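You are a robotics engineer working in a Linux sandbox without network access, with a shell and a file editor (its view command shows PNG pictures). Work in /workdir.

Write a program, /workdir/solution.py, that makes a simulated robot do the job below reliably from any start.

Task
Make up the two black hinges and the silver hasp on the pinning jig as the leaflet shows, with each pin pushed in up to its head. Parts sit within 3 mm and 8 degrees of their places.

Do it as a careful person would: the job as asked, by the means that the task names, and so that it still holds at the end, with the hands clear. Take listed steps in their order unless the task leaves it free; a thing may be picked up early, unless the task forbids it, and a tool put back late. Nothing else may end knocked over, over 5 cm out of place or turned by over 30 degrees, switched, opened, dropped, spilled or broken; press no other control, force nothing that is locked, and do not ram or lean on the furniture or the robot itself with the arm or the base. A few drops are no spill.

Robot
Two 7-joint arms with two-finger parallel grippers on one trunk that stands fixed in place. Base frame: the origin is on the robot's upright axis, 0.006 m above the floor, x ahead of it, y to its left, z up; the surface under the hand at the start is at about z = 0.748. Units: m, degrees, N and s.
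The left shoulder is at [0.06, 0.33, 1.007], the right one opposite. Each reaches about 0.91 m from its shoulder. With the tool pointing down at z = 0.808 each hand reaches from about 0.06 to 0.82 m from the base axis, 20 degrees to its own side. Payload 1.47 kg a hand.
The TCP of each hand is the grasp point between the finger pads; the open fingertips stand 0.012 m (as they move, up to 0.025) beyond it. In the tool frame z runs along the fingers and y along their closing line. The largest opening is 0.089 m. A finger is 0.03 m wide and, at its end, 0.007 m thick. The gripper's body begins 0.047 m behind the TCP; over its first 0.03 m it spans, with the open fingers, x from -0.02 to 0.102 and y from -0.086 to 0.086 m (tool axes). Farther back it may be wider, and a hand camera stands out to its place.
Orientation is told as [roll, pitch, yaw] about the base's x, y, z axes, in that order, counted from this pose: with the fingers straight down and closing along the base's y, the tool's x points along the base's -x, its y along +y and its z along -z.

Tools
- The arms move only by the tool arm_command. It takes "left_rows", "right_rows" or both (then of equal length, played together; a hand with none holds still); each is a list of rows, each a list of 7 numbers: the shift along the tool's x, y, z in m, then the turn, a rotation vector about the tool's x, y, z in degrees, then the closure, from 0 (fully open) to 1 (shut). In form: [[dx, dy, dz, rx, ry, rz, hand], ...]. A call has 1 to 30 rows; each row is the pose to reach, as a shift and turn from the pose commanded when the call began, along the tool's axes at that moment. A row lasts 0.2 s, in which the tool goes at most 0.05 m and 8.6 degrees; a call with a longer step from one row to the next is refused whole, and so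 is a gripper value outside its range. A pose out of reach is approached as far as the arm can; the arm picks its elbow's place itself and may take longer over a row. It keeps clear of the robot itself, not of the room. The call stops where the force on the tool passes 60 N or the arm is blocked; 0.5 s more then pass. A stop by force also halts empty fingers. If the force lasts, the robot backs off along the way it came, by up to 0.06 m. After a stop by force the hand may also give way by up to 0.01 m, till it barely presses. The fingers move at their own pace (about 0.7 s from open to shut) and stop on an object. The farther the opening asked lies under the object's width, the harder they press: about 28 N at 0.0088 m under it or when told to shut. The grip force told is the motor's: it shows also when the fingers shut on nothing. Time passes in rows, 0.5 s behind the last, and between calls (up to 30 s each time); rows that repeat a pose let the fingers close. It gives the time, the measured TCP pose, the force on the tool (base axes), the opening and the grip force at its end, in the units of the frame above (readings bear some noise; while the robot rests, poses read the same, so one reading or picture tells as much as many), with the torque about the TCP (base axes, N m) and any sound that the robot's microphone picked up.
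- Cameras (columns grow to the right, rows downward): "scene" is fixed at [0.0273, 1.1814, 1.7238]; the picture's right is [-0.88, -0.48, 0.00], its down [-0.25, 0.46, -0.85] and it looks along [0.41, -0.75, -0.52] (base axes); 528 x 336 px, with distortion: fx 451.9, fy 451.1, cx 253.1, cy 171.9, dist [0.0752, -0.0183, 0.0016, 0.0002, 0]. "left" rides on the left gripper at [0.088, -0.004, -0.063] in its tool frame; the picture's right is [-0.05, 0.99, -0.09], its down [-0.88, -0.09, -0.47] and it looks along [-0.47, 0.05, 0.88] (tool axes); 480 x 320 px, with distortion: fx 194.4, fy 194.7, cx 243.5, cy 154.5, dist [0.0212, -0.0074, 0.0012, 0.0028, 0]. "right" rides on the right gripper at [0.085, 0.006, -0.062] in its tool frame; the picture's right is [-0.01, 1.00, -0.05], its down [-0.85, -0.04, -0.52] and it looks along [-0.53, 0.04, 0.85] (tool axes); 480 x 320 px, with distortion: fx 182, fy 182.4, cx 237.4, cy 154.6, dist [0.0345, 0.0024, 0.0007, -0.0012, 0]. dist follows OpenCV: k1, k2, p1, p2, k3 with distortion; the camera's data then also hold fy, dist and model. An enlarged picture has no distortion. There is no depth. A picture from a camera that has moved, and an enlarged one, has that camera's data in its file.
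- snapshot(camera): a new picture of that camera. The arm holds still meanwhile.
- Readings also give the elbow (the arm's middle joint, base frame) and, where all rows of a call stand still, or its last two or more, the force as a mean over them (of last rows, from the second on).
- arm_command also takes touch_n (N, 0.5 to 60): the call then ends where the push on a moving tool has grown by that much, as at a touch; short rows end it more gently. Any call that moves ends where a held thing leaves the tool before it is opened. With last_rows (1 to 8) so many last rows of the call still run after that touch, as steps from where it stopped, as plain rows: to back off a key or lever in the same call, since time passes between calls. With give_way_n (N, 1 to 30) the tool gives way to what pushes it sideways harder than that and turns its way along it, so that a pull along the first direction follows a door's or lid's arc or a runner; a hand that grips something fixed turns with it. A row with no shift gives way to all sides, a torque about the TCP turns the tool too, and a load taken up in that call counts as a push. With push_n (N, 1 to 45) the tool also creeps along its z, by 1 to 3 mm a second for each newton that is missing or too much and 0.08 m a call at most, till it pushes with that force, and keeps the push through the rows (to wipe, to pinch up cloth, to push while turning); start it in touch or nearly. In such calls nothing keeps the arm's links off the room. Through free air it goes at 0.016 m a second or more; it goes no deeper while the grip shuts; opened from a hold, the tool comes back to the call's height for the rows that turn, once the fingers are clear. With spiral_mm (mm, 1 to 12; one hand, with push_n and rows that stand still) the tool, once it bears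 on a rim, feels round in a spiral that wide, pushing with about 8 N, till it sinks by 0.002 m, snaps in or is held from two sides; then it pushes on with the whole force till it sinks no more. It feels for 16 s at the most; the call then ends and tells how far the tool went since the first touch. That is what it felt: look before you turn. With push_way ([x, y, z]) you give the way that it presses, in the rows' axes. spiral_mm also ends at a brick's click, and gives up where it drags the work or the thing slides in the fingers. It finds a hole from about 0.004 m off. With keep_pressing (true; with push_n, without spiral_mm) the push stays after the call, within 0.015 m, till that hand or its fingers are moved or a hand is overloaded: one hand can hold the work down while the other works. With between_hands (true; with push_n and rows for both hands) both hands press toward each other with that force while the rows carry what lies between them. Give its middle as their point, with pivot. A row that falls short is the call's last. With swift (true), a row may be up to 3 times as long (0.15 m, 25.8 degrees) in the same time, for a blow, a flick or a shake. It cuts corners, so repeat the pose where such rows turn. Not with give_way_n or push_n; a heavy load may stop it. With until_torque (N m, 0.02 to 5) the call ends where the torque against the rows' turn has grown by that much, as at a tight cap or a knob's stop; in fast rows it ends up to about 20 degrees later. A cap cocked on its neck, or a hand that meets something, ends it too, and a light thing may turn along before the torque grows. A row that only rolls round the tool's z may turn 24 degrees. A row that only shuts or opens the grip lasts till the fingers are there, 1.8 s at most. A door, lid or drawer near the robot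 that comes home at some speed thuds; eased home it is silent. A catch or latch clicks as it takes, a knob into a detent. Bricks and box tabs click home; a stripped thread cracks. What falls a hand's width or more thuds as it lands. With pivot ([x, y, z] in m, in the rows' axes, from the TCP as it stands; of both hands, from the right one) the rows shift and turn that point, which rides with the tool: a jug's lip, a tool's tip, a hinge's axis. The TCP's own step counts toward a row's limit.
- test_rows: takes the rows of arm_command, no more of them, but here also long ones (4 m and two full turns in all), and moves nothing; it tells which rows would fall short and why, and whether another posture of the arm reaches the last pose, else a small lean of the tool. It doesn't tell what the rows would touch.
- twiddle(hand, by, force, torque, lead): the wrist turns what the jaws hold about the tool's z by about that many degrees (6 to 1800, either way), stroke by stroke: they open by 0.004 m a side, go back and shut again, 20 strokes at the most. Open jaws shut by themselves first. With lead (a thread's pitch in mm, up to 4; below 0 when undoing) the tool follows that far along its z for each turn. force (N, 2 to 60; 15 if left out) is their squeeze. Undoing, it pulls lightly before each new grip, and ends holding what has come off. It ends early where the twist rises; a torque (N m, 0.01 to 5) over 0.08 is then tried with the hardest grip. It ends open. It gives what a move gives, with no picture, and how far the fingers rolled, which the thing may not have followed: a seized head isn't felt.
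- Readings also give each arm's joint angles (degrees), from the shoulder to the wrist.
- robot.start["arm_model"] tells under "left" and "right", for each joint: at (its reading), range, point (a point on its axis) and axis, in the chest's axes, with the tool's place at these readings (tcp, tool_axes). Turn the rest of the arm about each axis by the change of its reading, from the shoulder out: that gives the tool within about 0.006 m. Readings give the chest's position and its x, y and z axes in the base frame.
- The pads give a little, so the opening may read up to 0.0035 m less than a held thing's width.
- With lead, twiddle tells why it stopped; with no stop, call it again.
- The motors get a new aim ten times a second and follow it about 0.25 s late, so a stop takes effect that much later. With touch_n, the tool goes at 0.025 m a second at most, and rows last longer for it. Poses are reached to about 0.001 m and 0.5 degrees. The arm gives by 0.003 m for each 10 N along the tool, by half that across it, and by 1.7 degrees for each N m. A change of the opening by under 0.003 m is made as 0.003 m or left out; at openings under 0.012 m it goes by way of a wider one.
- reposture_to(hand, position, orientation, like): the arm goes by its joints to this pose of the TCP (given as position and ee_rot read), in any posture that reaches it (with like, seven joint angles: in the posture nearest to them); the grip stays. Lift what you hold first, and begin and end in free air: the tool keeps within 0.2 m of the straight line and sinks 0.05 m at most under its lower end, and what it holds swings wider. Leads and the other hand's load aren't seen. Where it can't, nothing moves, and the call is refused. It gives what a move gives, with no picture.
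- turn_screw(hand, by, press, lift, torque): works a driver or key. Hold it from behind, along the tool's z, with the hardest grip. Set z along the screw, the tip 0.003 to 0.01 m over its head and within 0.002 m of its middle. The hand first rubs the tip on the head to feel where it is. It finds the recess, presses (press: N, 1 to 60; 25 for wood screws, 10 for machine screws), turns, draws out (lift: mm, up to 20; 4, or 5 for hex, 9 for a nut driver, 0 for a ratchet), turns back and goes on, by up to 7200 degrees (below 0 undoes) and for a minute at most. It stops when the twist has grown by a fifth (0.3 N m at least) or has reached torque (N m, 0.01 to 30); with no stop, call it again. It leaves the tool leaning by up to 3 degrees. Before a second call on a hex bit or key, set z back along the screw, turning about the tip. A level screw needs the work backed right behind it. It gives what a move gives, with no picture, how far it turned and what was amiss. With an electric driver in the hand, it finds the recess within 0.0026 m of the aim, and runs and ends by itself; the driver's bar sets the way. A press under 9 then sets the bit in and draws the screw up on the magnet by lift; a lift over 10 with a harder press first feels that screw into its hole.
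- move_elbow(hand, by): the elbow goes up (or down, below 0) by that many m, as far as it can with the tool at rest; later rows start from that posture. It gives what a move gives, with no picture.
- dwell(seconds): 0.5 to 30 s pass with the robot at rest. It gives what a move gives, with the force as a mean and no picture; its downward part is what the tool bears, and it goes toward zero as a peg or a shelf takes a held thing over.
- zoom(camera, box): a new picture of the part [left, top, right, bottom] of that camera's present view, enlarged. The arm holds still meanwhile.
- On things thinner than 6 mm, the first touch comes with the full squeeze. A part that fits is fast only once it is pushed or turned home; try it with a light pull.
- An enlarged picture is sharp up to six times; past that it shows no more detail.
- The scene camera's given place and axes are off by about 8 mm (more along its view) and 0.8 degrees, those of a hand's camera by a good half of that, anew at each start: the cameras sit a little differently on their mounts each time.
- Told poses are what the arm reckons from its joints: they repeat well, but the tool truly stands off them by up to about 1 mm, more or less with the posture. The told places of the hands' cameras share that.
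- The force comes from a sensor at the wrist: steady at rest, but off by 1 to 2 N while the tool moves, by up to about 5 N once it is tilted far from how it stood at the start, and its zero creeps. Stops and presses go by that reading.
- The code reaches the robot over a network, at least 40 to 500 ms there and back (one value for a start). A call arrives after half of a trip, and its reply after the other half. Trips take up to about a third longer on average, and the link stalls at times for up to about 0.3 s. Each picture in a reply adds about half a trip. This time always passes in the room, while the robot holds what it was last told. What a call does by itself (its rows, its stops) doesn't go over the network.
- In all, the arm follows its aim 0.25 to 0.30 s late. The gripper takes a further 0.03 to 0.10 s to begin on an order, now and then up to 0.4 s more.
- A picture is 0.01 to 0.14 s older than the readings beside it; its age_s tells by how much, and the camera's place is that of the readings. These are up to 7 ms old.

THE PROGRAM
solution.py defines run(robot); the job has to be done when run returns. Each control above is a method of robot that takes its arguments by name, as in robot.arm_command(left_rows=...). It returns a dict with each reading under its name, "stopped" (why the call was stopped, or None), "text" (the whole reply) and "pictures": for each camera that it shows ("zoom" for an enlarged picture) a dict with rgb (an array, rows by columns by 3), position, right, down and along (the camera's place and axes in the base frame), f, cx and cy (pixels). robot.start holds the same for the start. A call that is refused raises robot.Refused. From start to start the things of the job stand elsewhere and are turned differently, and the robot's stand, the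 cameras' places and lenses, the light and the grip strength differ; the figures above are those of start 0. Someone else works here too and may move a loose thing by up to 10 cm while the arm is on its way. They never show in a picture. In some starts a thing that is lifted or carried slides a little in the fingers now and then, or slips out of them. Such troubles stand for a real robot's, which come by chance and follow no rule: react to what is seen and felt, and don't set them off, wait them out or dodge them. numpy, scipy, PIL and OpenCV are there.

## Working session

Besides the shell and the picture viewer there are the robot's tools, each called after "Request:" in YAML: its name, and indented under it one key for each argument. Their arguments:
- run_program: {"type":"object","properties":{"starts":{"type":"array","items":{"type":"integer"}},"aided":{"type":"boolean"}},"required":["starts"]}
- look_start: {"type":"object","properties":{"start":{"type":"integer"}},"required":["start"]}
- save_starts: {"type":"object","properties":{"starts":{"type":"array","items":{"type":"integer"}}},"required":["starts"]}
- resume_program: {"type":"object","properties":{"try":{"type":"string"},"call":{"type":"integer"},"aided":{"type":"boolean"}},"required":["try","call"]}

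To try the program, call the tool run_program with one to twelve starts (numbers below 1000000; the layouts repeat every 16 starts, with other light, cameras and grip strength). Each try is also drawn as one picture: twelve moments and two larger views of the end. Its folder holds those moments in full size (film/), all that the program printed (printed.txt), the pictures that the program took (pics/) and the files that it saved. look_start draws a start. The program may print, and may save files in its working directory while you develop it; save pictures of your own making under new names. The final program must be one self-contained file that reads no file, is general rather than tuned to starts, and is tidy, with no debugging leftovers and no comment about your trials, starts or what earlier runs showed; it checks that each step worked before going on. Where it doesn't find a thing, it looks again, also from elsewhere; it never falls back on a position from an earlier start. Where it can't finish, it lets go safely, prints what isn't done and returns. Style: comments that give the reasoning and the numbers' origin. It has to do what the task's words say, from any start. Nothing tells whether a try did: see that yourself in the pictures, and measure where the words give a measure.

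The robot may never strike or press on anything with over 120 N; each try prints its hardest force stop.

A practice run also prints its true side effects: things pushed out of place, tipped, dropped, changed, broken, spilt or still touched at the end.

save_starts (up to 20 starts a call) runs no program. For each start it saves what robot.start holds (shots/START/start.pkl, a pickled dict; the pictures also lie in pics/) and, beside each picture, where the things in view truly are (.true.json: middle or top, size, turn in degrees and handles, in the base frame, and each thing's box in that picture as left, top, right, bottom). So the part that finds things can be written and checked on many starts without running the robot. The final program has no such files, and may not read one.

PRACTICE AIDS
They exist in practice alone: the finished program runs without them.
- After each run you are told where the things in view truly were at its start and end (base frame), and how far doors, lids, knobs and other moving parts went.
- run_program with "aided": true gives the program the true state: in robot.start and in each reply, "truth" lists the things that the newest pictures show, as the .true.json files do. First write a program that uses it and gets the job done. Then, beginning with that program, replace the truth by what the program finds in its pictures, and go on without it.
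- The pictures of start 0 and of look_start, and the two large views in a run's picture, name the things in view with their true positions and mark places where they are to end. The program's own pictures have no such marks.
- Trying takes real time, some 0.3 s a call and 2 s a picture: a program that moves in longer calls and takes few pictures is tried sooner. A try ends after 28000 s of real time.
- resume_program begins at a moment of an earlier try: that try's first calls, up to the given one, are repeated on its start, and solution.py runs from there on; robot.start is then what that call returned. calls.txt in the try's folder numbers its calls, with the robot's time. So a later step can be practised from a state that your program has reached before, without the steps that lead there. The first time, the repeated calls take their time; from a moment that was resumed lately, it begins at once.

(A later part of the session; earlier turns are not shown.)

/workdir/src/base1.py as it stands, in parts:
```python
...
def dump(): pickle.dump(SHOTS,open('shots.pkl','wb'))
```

Request:
run_program:
  starts: [0]
  aided: true

```text
start 0: the program ran to its end; ended at 229 s after 139 calls; force stops 0; side effects: none; picture: runs/004_start0/film.png
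truly, at the start (base frame, m): outer hinge leaf middle [0.67, 0.193, 0.776], turned -136.0 degrees; inner hinge leaf middle [0.617, -0.156, 0.775], turned -155.0 degrees; long hinge pin middle [0.655, 0.038, 0.773], turned -97.0 degrees; outer hinge leaf middle [0.608, 0.134, 0.776], turned -136.0 degrees; inner hinge leaf middle [0.606, -0.257, 0.775], turned -95.0 degrees; long hinge pin middle [0.65, 0.002, 0.773], turned -97.0 degrees; outer hasp leaf middle [0.731, 0.253, 0.776], turned -136.0 degrees; slotted hasp strap middle [0.596, -0.377, 0.775], turned -95.0 degrees; long hinge pin middle [0.646, -0.035, 0.773], turned -97.0 degrees; trunk staple middle [0.71, -0.199, 0.762], turned -113.0 degrees; inner leaf board middle [0.604, -0.283, 0.758], turned -95.0 degrees; pin board middle [0.648, -0.025, 0.761], turned -97.0 degrees; outer leaf board middle [0.671, 0.195, 0.759], turned -136.0 degrees
truly, at the end (base frame, m): outer hinge leaf middle [0.67, 0.193, 0.776], turned -136.0 degrees; inner hinge leaf middle [0.55, -0.167, 0.754], turned 177.0 degrees; long hinge pin middle [0.655, 0.038, 0.773], turned -97.0 degrees; outer hinge leaf middle [0.608, 0.134, 0.776], turned -136.0 degrees; inner hinge leaf middle [0.606, -0.257, 0.775], turned -95.0 degrees; long hinge pin middle [0.65, 0.002, 0.773], turned -97.0 degrees; outer hasp leaf middle [0.731, 0.253, 0.776], turned -136.0 degrees; slotted hasp strap middle [0.596, -0.377, 0.775], turned -95.0 degrees; long hinge pin middle [0.635, -0.043, 0.77], turned -28.0 degrees; trunk staple middle [0.71, -0.199, 0.762], turned -113.0 degrees; pin board middle [0.648, -0.026, 0.761], turned -97.0 degrees; inner leaf board middle [0.604, -0.283, 0.758], turned -95.0 degrees; outer leaf board middle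 [0.671, 0.195, 0.759], turned -136.0 degrees
```

```bash
cd /workdir; grep -A1 -E "TOUCH|grip" runs/004_start0/log.txt | grep -vE "^move|^--" | cut -c1-220; grep -E "^move" runs/004_start0/log.txt | sed -n '9,32p;$p' | cut -c1-200; cat > src/show.py <<'EOF'
import sys,pickle,re,numpy as np
from PIL import Image,ImageDraw
# show.py run regex cols scale
S=pickle.load(open(sys.argv[1]+'/shots.pkl','rb'))
cols,scale=int(sys.argv[3]),float(sys.argv[4])
ims=[]
for i,s in enumerate(S):
    if re.fullmatch(sys.argv[2],s['tag']) or re.fullmatch(sys.argv[2],str(i)):
        im=Image.fromarray(s['rgb']); im=im.resize((int(im.width*scale),int(im.height*scale)),Image.LANCZOS)
        im=im.point(lambda v:int(255*(v/255)**0.7))
        ImageDraw.Draw(im).text((3,3),f"{i} {s['tag']}",fill=(255,255,0)); ims.append(im)
w=max(i.width for i in ims);h=max(i.height for i in ims)
M=Image.new('RGB',(w*cols,h*((len(ims)+cols-1)//cols)))
for k,i in enumerate(ims): M.paste(i,((k%cols)*w,(k//cols)*h))
M.save('w/a.png')
EOF
python3 src/show.py runs/004_start0 'inner|strap|staple|pin|outer' 3 1.2
```

```text
grip 0 0.0889 0.1 [-1.1  0.3 -0.2] [ 0.5001 -0.1991  0.897 ]
grip 0.5 0.0443 0.1 [-1.3  0.3 -0.2] [ 0.5001 -0.1993  0.8969]
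grip 0.7 0.0263 0.1 [-1.3  0.2 -0.2] [ 0.5001 -0.1993  0.8969]
grip 0.85 0.0133 0.0 [-1.2  0.1 -0.5] [ 0.5001 -0.1993  0.8969]
grip 1.0 0.0 20.3 [-1.1  0.4 -0.4] [ 0.5001 -0.1993  0.8969]
TOUCH 1.0 0 0.0 [ 0.4803 -0.2505  0.772 ] [-0.3 -0.3  0.5] t press of base, trunk or arm so far: 51 N
stops so far: 2
TOUCH 0.85 0 0.013 [ 0.48   -0.2493  0.773 ] [-0.3  0.   0.3] t press of base, trunk or arm so far: 51 N
stops so far: 2
TOUCH 0.7 0 0.0266 [ 0.48   -0.2498  0.7728] [-0.1  0.   0. ] t press of base, trunk or arm so far: 51 N
stops so far: 2
TOUCH 0.5 0 0.0446 [ 0.4805 -0.2505  0.7713] [ 0.  -0.3  0.4] t press of base, trunk or arm so far: 51 N
stops so far: 2
TOUCH 0.25 0 0.067 [ 0.4802 -0.2499  0.7676] [-0.1 -0.2  0.5] t press of base, trunk or arm so far: 51 N
stops so far: 2
TOUCH 0.0 0 0.0889 [ 0.48   -0.2502  0.76  ] [0.  0.  0.2] t press of base, trunk or arm so far: 51 N
stops so far: 2
TOUCH 0.85 10 0.013 [ 0.4799 -0.2508  0.7752] [-0.6 -0.3  0. ] t press of base, trunk or arm so far: 51 N
stops so far: 2
TOUCH 0.85 20 0.013 [ 0.4802 -0.2504  0.7767] [-1.   0.   0.1] t press of base, trunk or arm so far: 51 N
stops so far: 2
TOUCH 0.85 30 0.013 [ 0.4802 -0.2504  0.7773] [-1.2  0.2 -0.5] t press of base, trunk or arm so far: 51 N
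stops so far: 2
TOUCH 0.85 45 0.013 [ 0.4805 -0.2494  0.7762] [-2.   0.4  0.1] t press of base, trunk or arm so far: 51 N
stops so far: 2
TOUCH 0.85 -15 0.013 [ 0.4803 -0.2496  0.7759] [ 0.5 -0.5  0.1] t press of base, trunk or arm so far: 51 N
stops so far: 2
move right [ 0.5682 -0.2449  0.8492] err mm [-0.5 -0.3  0.1] [ 0.2 -0.2  0. ] q [ 58.   12.4 -43.3 142.2  22.2  -0.3  -4.6] F [-0.9  0.5 -0.4] w 0.0889 None
move right [ 0.5324 -0.2449  0.8141] err mm [ 0.5 -0.1  0.3] [-0.3  0.2 -0.1] q [ 34.8  39.9 -14.5 153.5  17.8 -73.2  13.7] F [-1.5  1.  -1.5] w 0.0889 None
move right [ 0.582  -0.3237  0.8203] err mm [-0.3  0.3 -0.4] [0.  0.  0.2] q [ -14.3   65.9  -17.    71.7 -107.5  -86.3   39.5] F [ 0.   0.4 -2.1] w 0.0889 None
move right [ 0.5582 -0.3649  0.8492] err mm [-0.3  0.4  0. ] [ 0.1 -0.3  0.3] q [  28.6   20.5  -48.1  123.6 -115.6  -24.6  110.1] F [-1.2  0.6 -0.5] w 0.0889 None
move right [ 0.5224 -0.3649  0.8141] err mm [-0.4 -0.1  0.1] [-0.1  0.2 -0.3] q [ 42.4  59.3 -50.5 154.7  -8.9 -85.8  42.5] F [-1.6  0.9 -1.1] w 0.0889 None
move right [ 0.572  -0.4437  0.8203] err mm [-2.7 20.8  2.4] [-4.3  2.1 -8.2] q [ -22.4   65.2  -20.6   69.7 -110.   -87.    42.1] F [-0.5  0.6 -1.9] w 0.0889 stopped in row 20 (right hand): the arm w
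move right [ 0.6722 -0.1869  0.8362] err mm [ 0.1 -1.9 -1. ] [-0.1  0.3 -0. ] q [  46.1   54.7  -57.3   81.1 -121.   -41.7  156.7] F [-1.2  0.4 -0.3] w 0.0889 None
move right [ 0.6418 -0.1569  0.7877] err mm [0.5 0.5 0.1] [ 0.  -0.1 -0.1] q [ 79.   58.9 -54.  113.9 -97.1  27.7 169.3] F [-1.2  0.9 -0.8] w 0.0889 None
move right [ 0.6701 -0.262   0.8011] err mm [-0.   0.3  0. ] [ 0.1  0.  -0. ] q [ -35.4   80.7   41.3   56.  -149.7  -54.6   67.8] F [-0.6  0.5 -2.3] w 0.0889 None
move right [ 0.6082 -0.0229  0.8472] err mm [ 0.2  0.8 -0.9] [-0.  -0.1 -0.3] q [  70.7   74.9  -85.5   75.2 -103.6  -59.6  175.9] F [-1.3  0.5 -0.2] w 0.0889 None
move right [ 0.5724 -0.0229  0.8121] err mm [-0.3 -1.6  0.5] [-0.   0.3  0.3] q [106.9  93.4 -85.6 126.2 -47.6 -30.4 138.2] F [-1.6  0.8 -1.3] w 0.0889 None
move right [ 0.622  -0.1017  0.8183] err mm [-0.5  0.2  0.5] [-0.2 -0.2 -0.1] q [ 26.7  75.4 -50.   73.  -66.6 -90.9  51.9] F [-0.2  0.4 -2.3] w 0.0889 None
move right [0.5727 0.1158 0.8502] err mm [-0.3 -0.5  0.2] [ 0.2 -0.1  0.4] q [  62.4   66.8  -63.5   59.1 -104.2  -57.2  139.1] F [-0.7  0.4 -0.7] w 0.0889 None
move right [0.5474 0.0905 0.8151] err mm [ 0.3  0.5 -0.1] [-0.3  0.1 -0.1] q [ 81.5  68.4 -57.6 119.1 -17.8 -62.8  58.4] F [-1.4  0.6 -2.1] w 0.0889 None
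move right [0.5549 0.1662 0.8328] err mm [ 0.  -0.2  0.4] [ 0.3 -0.1 -0.1] q [ 89.8  62.1 -50.2  80.5 -10.1  42.   90.8] F [-1.3  0.6 -0.7] w 0.0889 None
move right [ 0.7415 -0.1879  0.8508] err mm [-0.  -0.2 -0. ] [0.1 0.  0.2] q [ 21.   35.4 -10.  101.3  -7.5  12.7  21.2] F [-1.3  0.6 -0.4] w 0.0889 None
move right [ 0.7043 -0.2014  0.8105] err mm [-0.4  0.1  0.1] [-0.1 -0.1 -0.3] q [ 31.7  55.  -23.7 118.3   0.7 -59.5  20.2] F [-1.6  0.7 -1.7] w 0.0889 None
move right [ 0.752  -0.0679  0.8508] err mm [ 0.   0.  -0.6] [-0.2 -0.   0.1] q [ 41.   46.1 -23.5  86.    5.2  21.6  24.1] F [-1.1  0.4 -0.4] w 0.0889 None
move right [ 0.7148 -0.0814  0.8105] err mm [0.2 0.4 0.6] [0.1 0.3 0.1] q [ 53.3  62.3 -34.6 108.7  13.8 -46.4  28.1] F [-1.5  0.7 -1.7] w 0.0889 None
move right [0.7624 0.0521 0.8508] err mm [-0.2 -0.1  0.4] [ 0.2 -0.5 -0.1] q [ 48.1  62.6 -30.8  58.1  12.2  36.5  31.4] F [-1.2  0.3 -0.5] w 0.0889 None
move right [0.7252 0.0386 0.8105] err mm [-0.  -0.3  0.5] [-0.1  0.4 -0.2] q [ 70.   76.4 -50.1  92.4  23.4 -26.4  39.9] F [-1.7  0.8 -1.5] w 0.0889 None
move right [ 0.6828 -0.0854  0.8075] err mm [15.  47.6 13.6] [-0.3  4.2  0.8] q [ 69.8  78.8 -49.6 105.6  27.8 -49.1  41.9] F [-1.4  0.7 -2.2] w 0.0889 stopped in row 5 (right hand): the arm was block
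move right [ 0.5   -0.2    0.898] err mm [0.  0.4 0.1] [-0.   0.4  0.2] q [ 144.6   15.3 -123.3  151.4    9.2    9.5   14.5] F [-1.2  0.2 -0.4] w 0.0889 None
move right [ 0.48  -0.25   0.784] err mm [0.4 0.1 0. ] [ 0.   0.  -0.2] q [ 135.6  -19.6 -126.4  136.5  -28.2   34.9   31.5] F [-0.1  0.   0.1] w 0.0 None
move left [0.5073 0.0605 0.9984] err mm [-0.3 -0.3 -0.8] [ 0.3 -0.  -0.2] q [111.4 -70.2 -89.2 132.6  17.5  27.3 -97.8] F [-1.6  0.2 -1.2] w 0.0889 None
```

View /workdir/w/a.png

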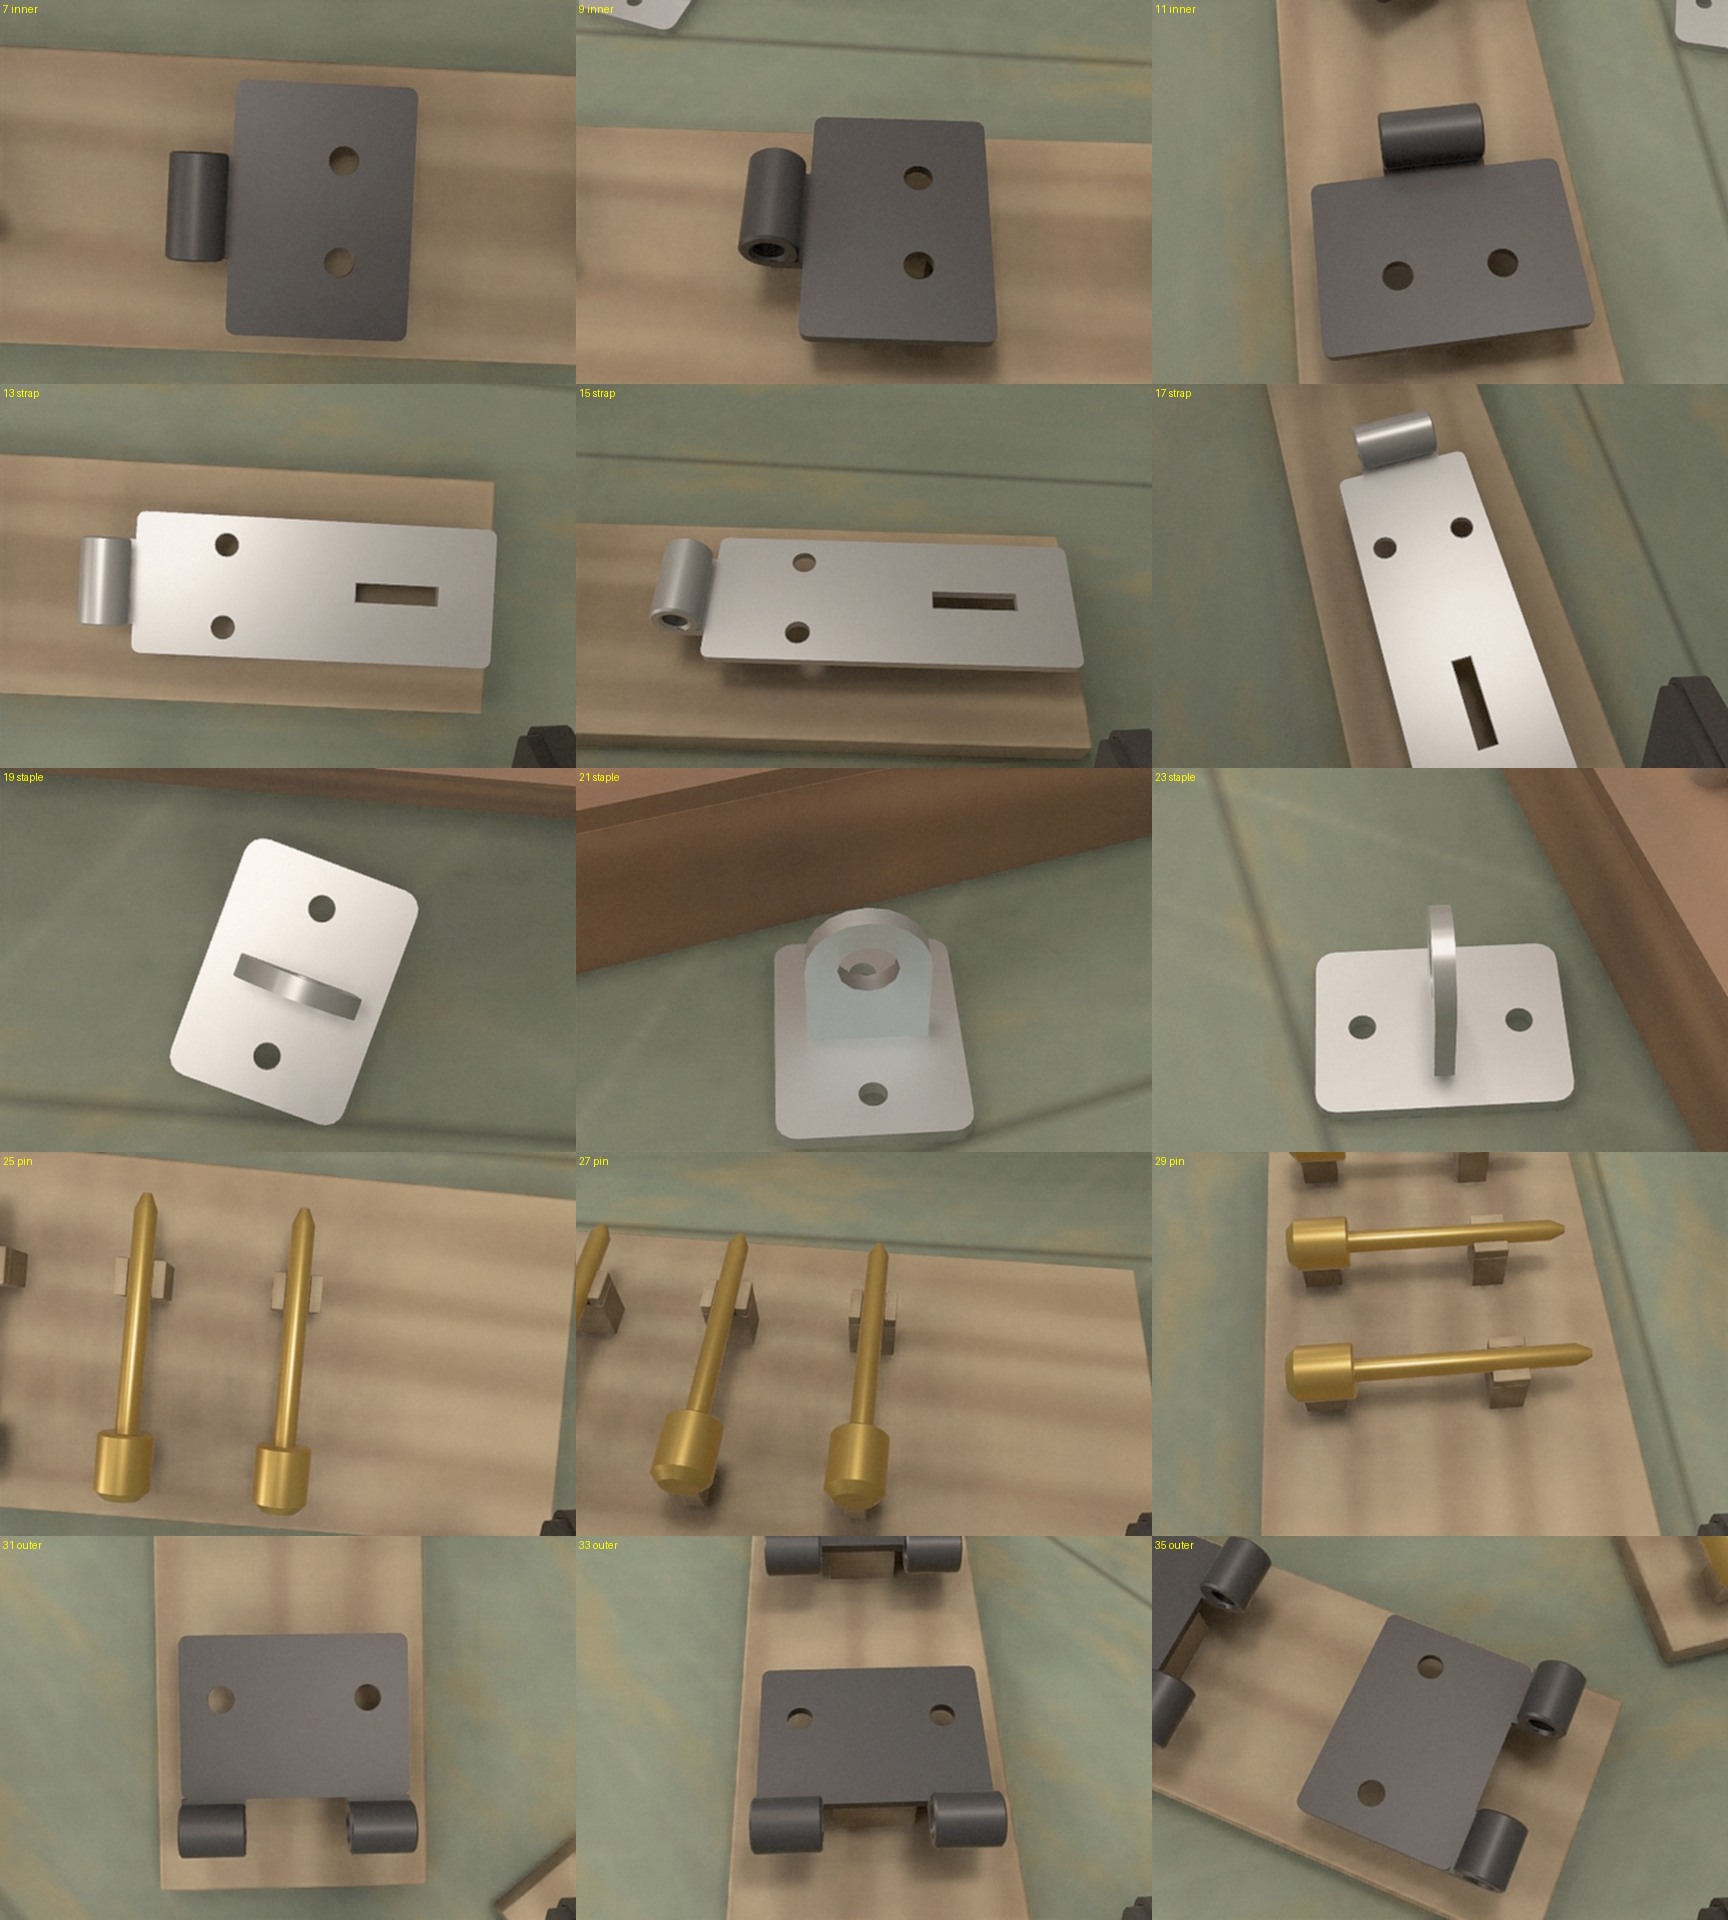

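```bash
cd /workdir; python3 src/show.py runs/004_start0 'jig|peg|otherhand|50|53|54|otherhand_wide' 3 1.2
```

```text
(no output)
```

View /workdir/w/a.png

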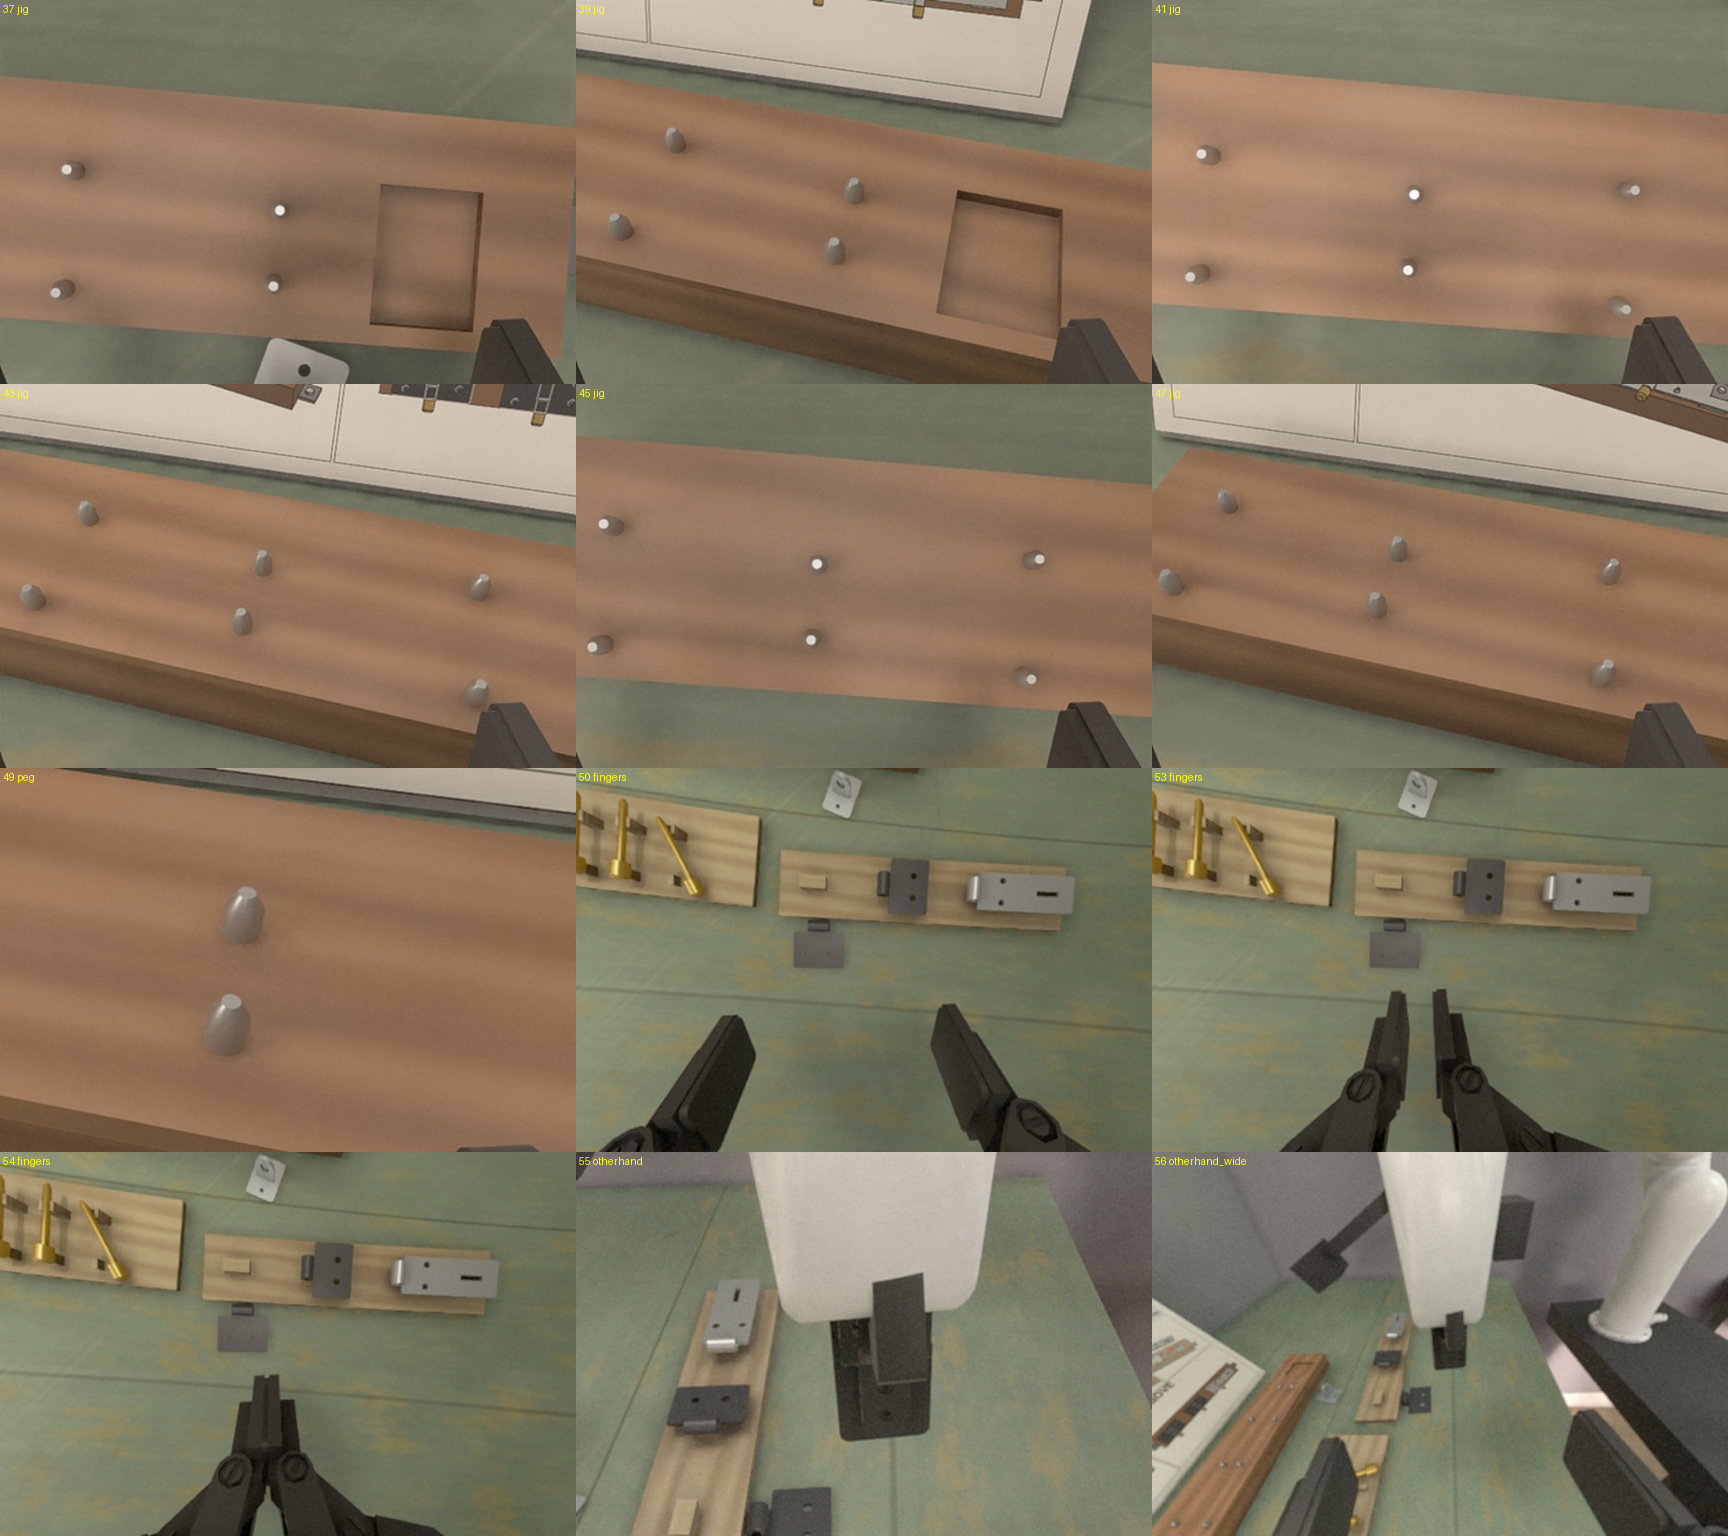

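```bash
cd /workdir
cat > src/meas_lib.py <<'EOF'
import numpy as np, cv2, pickle
from scipy.spatial.transform import Rotation as Rot
from scipy.optimize import least_squares
np.set_printoptions(suppress=True,linewidth=200,precision=3)
def rv(v): return Rot.from_rotvec(v, degrees=True).as_matrix()
def vec(R): return Rot.from_matrix(R).as_rotvec(degrees=True)
def unit(v): return v/np.linalg.norm(v,axis=-1,keepdims=True)
# curves with a fixed number of samples so that dimensions can be differentiated
def line(a,b,n,n1,n2,m=0.08):
    a,b=np.array(a,float),np.array(b,float); t=np.linspace(m,1-m,n)[:,None]
    return a+(b-a)*t, np.tile(unit(b-a),(n,1)), np.tile(np.array(n1,float),(n,1)), np.tile(np.array(n2,float),(n,1))
def circle(c,r,e1,e2,n,face,a0=0,a1=360):
    a=np.radians(np.linspace(a0,a1,n,endpoint=False)+(a1-a0)/n/2)[:,None]; e1,e2=np.array(e1,float),np.array(e2,float)
    rad=np.cos(a)*e1+np.sin(a)*e2; f=np.tile(np.array(face,float),(n,1))
    return np.array(c)+r*rad, -np.sin(a)*e1+np.cos(a)*e2, f, f
def limb(a,b,ra,rb,eye,n):
    a,b=np.array(a,float),np.array(b,float); ax=unit(b-a); d=eye-a; h=d@ax; d=d-h*ax; D=np.linalg.norm(d); d/=D; e=np.cross(ax,d)
    k=(rb-ra)/np.linalg.norm(b-a); c=np.clip((ra+k*h)/D,-1,1); out=[]
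    for sg in (1,-1):
        rad=c*d+sg*np.sqrt(1-c*c)*e; v=unit(eye-a)*(1 if abs(c)<1 else -1)
        out.append(line(a+ra*rad,b+rb*rad,n,v,v))
    return out
X,Y,Z=np.eye(3)
def rect(x0,x1,y0,y1,z,n=16,m=0.08):
    return [line([x0,y0,z],[x1,y0,z],n,Z,Z,m),line([x0,y1,z],[x1,y1,z],n,Z,Z,m),line([x0,y0,z],[x0,y1,z],n,Z,Z,m),line([x1,y0,z],[x1,y1,z],n,Z,Z,m)]
def under(x0,x1,y0,y1,z,n=16,sg=1,m=0.08):
    return [line([x0,y0,z],[x1,y0,z],n,-Y*sg,-Y*sg,m),line([x0,y1,z],[x1,y1,z],n,Y*sg,Y*sg,m),line([x0,y0,z],[x0,y1,z],n,-X*sg,-X*sg,m),line([x1,y0,z],[x1,y1,z],n,X*sg,X*sg,m)]
def cat(L): return [np.vstack(x) for x in zip(*L)]
def project(s,Pc): return s['f']*Pc[:,:2]/Pc[:,2:]+[s['cx'],s['cy']]
def search(s,uv,nrm,rng):
    if 'img' not in s: s['img']=cv2.GaussianBlur(s['rgb'].astype(np.float32),(0,0),0.7)
    d=np.arange(-rng-1,rng+1.01,0.25); tan=nrm[:,::-1]*[1,-1]
    prof=0
    for k in (-1.5,0,1.5):
        g=(uv+k*tan)[:,None]+d[None,:,None]*nrm[:,None]
        prof=prof+cv2.remap(s['img'],g[...,0].astype(np.float32),g[...,1].astype(np.float32),cv2.INTER_CUBIC,borderMode=cv2.BORDER_REPLICATE)/3
    G=np.linalg.norm(prof[:,4:]-prof[:,:-4],axis=2); d=d[2:-2]
    pk=(G[:,1:-1]>=G[:,2:])&(G[:,1:-1]>G[:,:-2])
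    sc=np.where(pk,np.minimum(G[:,1:-1],12)*np.exp(-0.5*(d[1:-1]/rng)**2),0); i=sc.argmax(1)+1; r=np.arange(len(i))
    a,b,c=G[r,i-1],G[r,i],G[r,i+1]; off=d[i]+0.125*(a-c)/np.minimum(a-2*b+c,-1e-6)
    ok=(sc.max(1)>0)&(b>2.5)&(uv>3).all(1)&(uv<[476,316]).all(1)
    return np.where(ok,off,0),ok*np.minimum(b/8,1)
def measure(shots,model,dims,R0,p0,fixed,name,init=None):
    keys=[k for k in dims if k not in fixed]
    poses=[]
    for s in shots:
        C=np.array([s['right'],s['down'],s['along']]); u,_,vt=np.linalg.svd(C); C=u@vt
        poses.append([C@R0,C@(np.array(p0)-s['position'])*1000])
    def curves(d,R,t):
        eye=-R.T@t; P,T,n1,n2=cat(model(d,eye)); v=unit(eye-P)
        return P@R.T+t,(P+0.1*T)@R.T+t,((v*n1).sum(1)>0.17)
    for s,ps in zip(shots,poses):
        A,B,vis=curves(dims,*ps); uv=project(s,A)[vis]; tn=unit(project(s,B)[vis]-uv); nr=tn[:,::-1]*[1,-1]
        im=cv2.GaussianBlur(s['rgb'].astype(np.float32),(0,0),2); gx=cv2.Sobel(im,-1,1,0)/8; gy=cv2.Sobel(im,-1,0,1)/8
        best=(-1,)
        for k in (0.96,0.98,1,1.02,1.04):
          for dx in range(-36,37,2):
            for dy in range(-36,37,2):
                q=np.clip(np.round((uv-uv.mean(0))*k+uv.mean(0)+[dx,dy]).astype(int),0,[479,319])
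                g=np.linalg.norm(gx[q[:,1],q[:,0]]*nr[:,:1]+gy[q[:,1],q[:,0]]*nr[:,1:],axis=1)
                best=max(best,(np.minimum(g,6).sum(),dx,dy,k))
        c=A[vis].mean(0); c2=(c+np.array([best[1],best[2],0])*c[2]/s['f'])/best[3]; ps[1]=ps[1]+c2-c
    for it,rng in enumerate([6,5,4,3,3,2,2,2,1.5,1.5]):
        obs=[]
        for s,ps in zip(shots,poses):
            A,B,vis=curves(dims,*ps); uv=project(s,A); nr=unit(project(s,B)-uv)[:,::-1]*[1,-1]
            off,w=search(s,uv,nr,rng); obs.append((uv+off[:,None]*nr,nr,w*vis))
        def un(x):
            d=dict(dims); 
            for k,v in zip(keys,x): d[k]+=v
            return d,[[R@rv(y[:3]),t+y[3:]] for (R,t),y in zip(poses,x[len(keys):].reshape(-1,6))]
        def res(x):
            d,pp=un(x)
            return np.concatenate([((project(s,curves(d,*ps)[0])-o[0])*o[1]).sum(1)*o[2] for s,ps,o in zip(shots,pp,obs)]+[x[:len(keys)]*(0.3),x[len(keys):].reshape(-1,6)[:,:3].ravel()*0.5])
        r=least_squares(res,np.zeros(len(keys)+6*len(shots)),loss='soft_l1' if rng>2 else 'cauchy',f_scale=0.3,max_nfev=15)
        dims,poses=un(r.x)
    print(name,{k:round(float(v),2) for k,v in dims.items()},'med res',np.median(np.abs(r.fun[r.fun!=0])).round(3))
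    ims=[]
    for s,ps,o in zip(shots,poses,obs):
        im=cv2.resize((255*(s['rgb']/255)**0.7).astype(np.uint8),None,fx=1.3,fy=1.3); A,B,vis=curves(dims,*ps); uv=project(s,A)
        for q,m,w,v in zip(uv,o[0],o[2],vis):
            if v: cv2.circle(im,tuple((((q+.5)*1.3-.5)*8).astype(int)),8,(0,255,0) if w>0 and np.linalg.norm(q-m)<0.6 else (255,0,0),-1,cv2.LINE_AA,3)
        ims.append(im)
    return dims,poses,ims
EOF
cat > src/meas.py <<'EOF'
import sys; sys.path.insert(0,'src')
from meas_lib import *
S=pickle.load(open('runs/004_start0/shots.pkl','rb'))
def get(t): return [s for s in S if s['tag']==t]
def knuckle(d,y0,y1,eye):
    r=d['r']; L=limb([0,y0,r],[0,y1,r],r,r,eye,10)
    for y,f in ((y0,-Y),(y1,Y)):
        L.append(circle([0,y,r],d['mouth'],X,Z,16,f))
        if (eye-[0,y,0])@f<0: L.append(circle([0,y-f[1]*0.15,r],r-0.15,X,Z,8,Z,40,140))
    return L
def inner(d,eye):
    L=rect(d['x0'],d['x1'],-d['w'],d['w'],d['t'])+under(d['x0'],d['x1'],-d['w'],d['w'],0)+knuckle(d,-d['k'],d['k'],eye)
    L+=[circle([d['hx'],sg*d['hy'],d['t']],d['hr'],X,Y,20,Z) for sg in (1,-1)]
    if 's0' in d: L+=rect(d['s0'],d['s1'],-d['sw'],d['sw'],d['t'],8,0.2)
    return L
def outer(d,eye):
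    L=rect(-d['x1'],-d['x0'],-d['w'],d['w'],d['t'])+under(-d['x1'],-d['x0'],-d['w'],d['w'],0)+knuckle(d,-d['k1'],-d['k'],eye)+knuckle(d,d['k'],d['k1'],eye)
    return L+[circle([-d['hx'],sg*d['hy'],d['t']],d['hr'],X,Y,20,Z) for sg in (1,-1)]
def staple(d,eye):
    L=rect(-d['a'],d['a'],-d['b'],d['b'],d['t'],m=0.13)+under(-d['a'],d['a'],-d['b'],d['b'],0,m=0.13)+[circle([0,sg*d['hy'],d['t']],d['hr'],X,Y,20,Z) for sg in (1,-1)]
    for sg in (1,-1):
        y=sg*d['th']; L+=[circle([0,y,d['zc']],d['R'],X,Z,24,Z,15,165),circle([0,y,d['zh']],d['Rh'],X,Z,20,sg*Y)]
        L+=[line([q*d['R'],y,d['t']],[q*d['R'],y,d['zc']],10,sg*Y if abs(eye[1])>abs(eye[0]) else q*X,Z) for q in (1,-1)]
    return L
def pin(d,eye):
    L=limb([0,0,0],[0,d['l0'],0],d['r'],d['r'],eye,30)+limb([0,d['l0'],0],[0,d['l1'],0],d['r'],d['rt'],eye,8)+limb([0,-d['h0'],0],[0,-0.5,0],d['R'],d['R'],eye,12)+limb([0,-d['h1'],0],[0,-d['h0'],0],d['Re'],d['R'],eye,5)
    a=np.degrees(np.arctan2(eye[2],eye[0]))
    L+=[circle([0,d['l1'],0],d['rt'],X,Z,4,Z,a-30,a+30),circle([0,-0.2,0],d['R']-0.2,X,Z,12,Z,a-60,a+60),circle([0,-d['h1'],0],d['Re'],X,Z,16,-Y)]
    L+=[circle([0,-d['h1'],0],d['Re'],X,Z,8,Z if eye[1]>-d['h1'] else -Z,a-50,a+50)]
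    return L
out={};ims=[]
def go(name,model,dims,yaw,c,off,fixed):
    R=rv([0,0,yaw]); d,p,im=measure(get(name),model,dims,R,np.array(c)+R@np.array(off)/1000,fixed,name); out[name]=(d,p); ims.append(np.hstack(im))
base=dict(r=6.3,x0=7,x1=46,w=27.5,t=3.5,k=11.5,hx=31,hy=11,hr=3.2,mouth=4.2)
go('inner',inner,base,-95,[0.606,-0.257,0.769],[-20,0,0],['w'])
go('outer',outer,dict(base,k=12,k1=27.5,hy=17.5),-136,[0.608,0.134,0.770],[20,0,0],['w'])
go('strap',inner,dict(base,x1=103.5,w=18.7,s0=66.5,s1=88.5,sw=2.6,hy=out['inner'][0]['hy']),-95,[0.596,-0.377,0.769],[-48.6,0,0],['hy'])
go('staple',staple,dict(a=15.4,b=20.9,t=3.5,hy=14.3,hr=2.5,th=1.8,R=10,zc=19,zh=19,Rh=5),-113,[0.71,-0.199,0.748],[0,0,0],['b'])
go('pin',pin,dict(r=2.7,rt=1.3,l0=50,l1=55.5,h0=13,h1=15.5,R=6.4,Re=4),-97,[0.646,-0.035,0.773],[0,-20,0],['l1'])
pickle.dump(out,open('w/meas.pkl','wb')); cv2.imwrite('w/a.png',np.vstack(ims)[...,::-1])
EOF
time python3 src/meas.py
```

```text
inner {'r': 5.94, 'x0': 5.72, 'x1': 45.73, 'w': 27.5, 't': 0.09, 'k': 11.2, 'hx': 30.12, 'hy': 10.98, 'hr': 3.23, 'mouth': 4.22} med res 0.119
outer {'r': 6.16, 'x0': 6.88, 'x1': 46.19, 'w': 27.5, 't': 2.47, 'k': 12.29, 'hx': 30.77, 'hy': 17.59, 'hr': 3.22, 'mouth': 2.84, 'k1': 27.56} med res 0.088
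strap {'r': 7.03, 'x0': 6.43, 'x1': 102.74, 'w': 18.76, 't': 4.04, 'k': 10.83, 'hx': 30.19, 'hy': 10.98, 'hr': 3.15, 'mouth': 3.53, 's0': 65.15, 's1': 87.54, 'sw': 2.62} med res 0.079
staple {'a': 15.42, 'b': 20.9, 't': 0.0, 'hy': 13.15, 'hr': 2.28, 'th': 1.68, 'R': 9.91, 'zc': 16.36, 'zh': 16.44, 'Rh': 4.76} med res 0.053
pin {'r': 2.66, 'rt': 1.09, 'l0': 51.78, 'l1': 55.5, 'h0': 12.74, 'h1': 15.11, 'R': 6.43, 'Re': 4.28} med res 0.104
real	0m18.886s
user	0m33.058s
sys	0m0.196s
```

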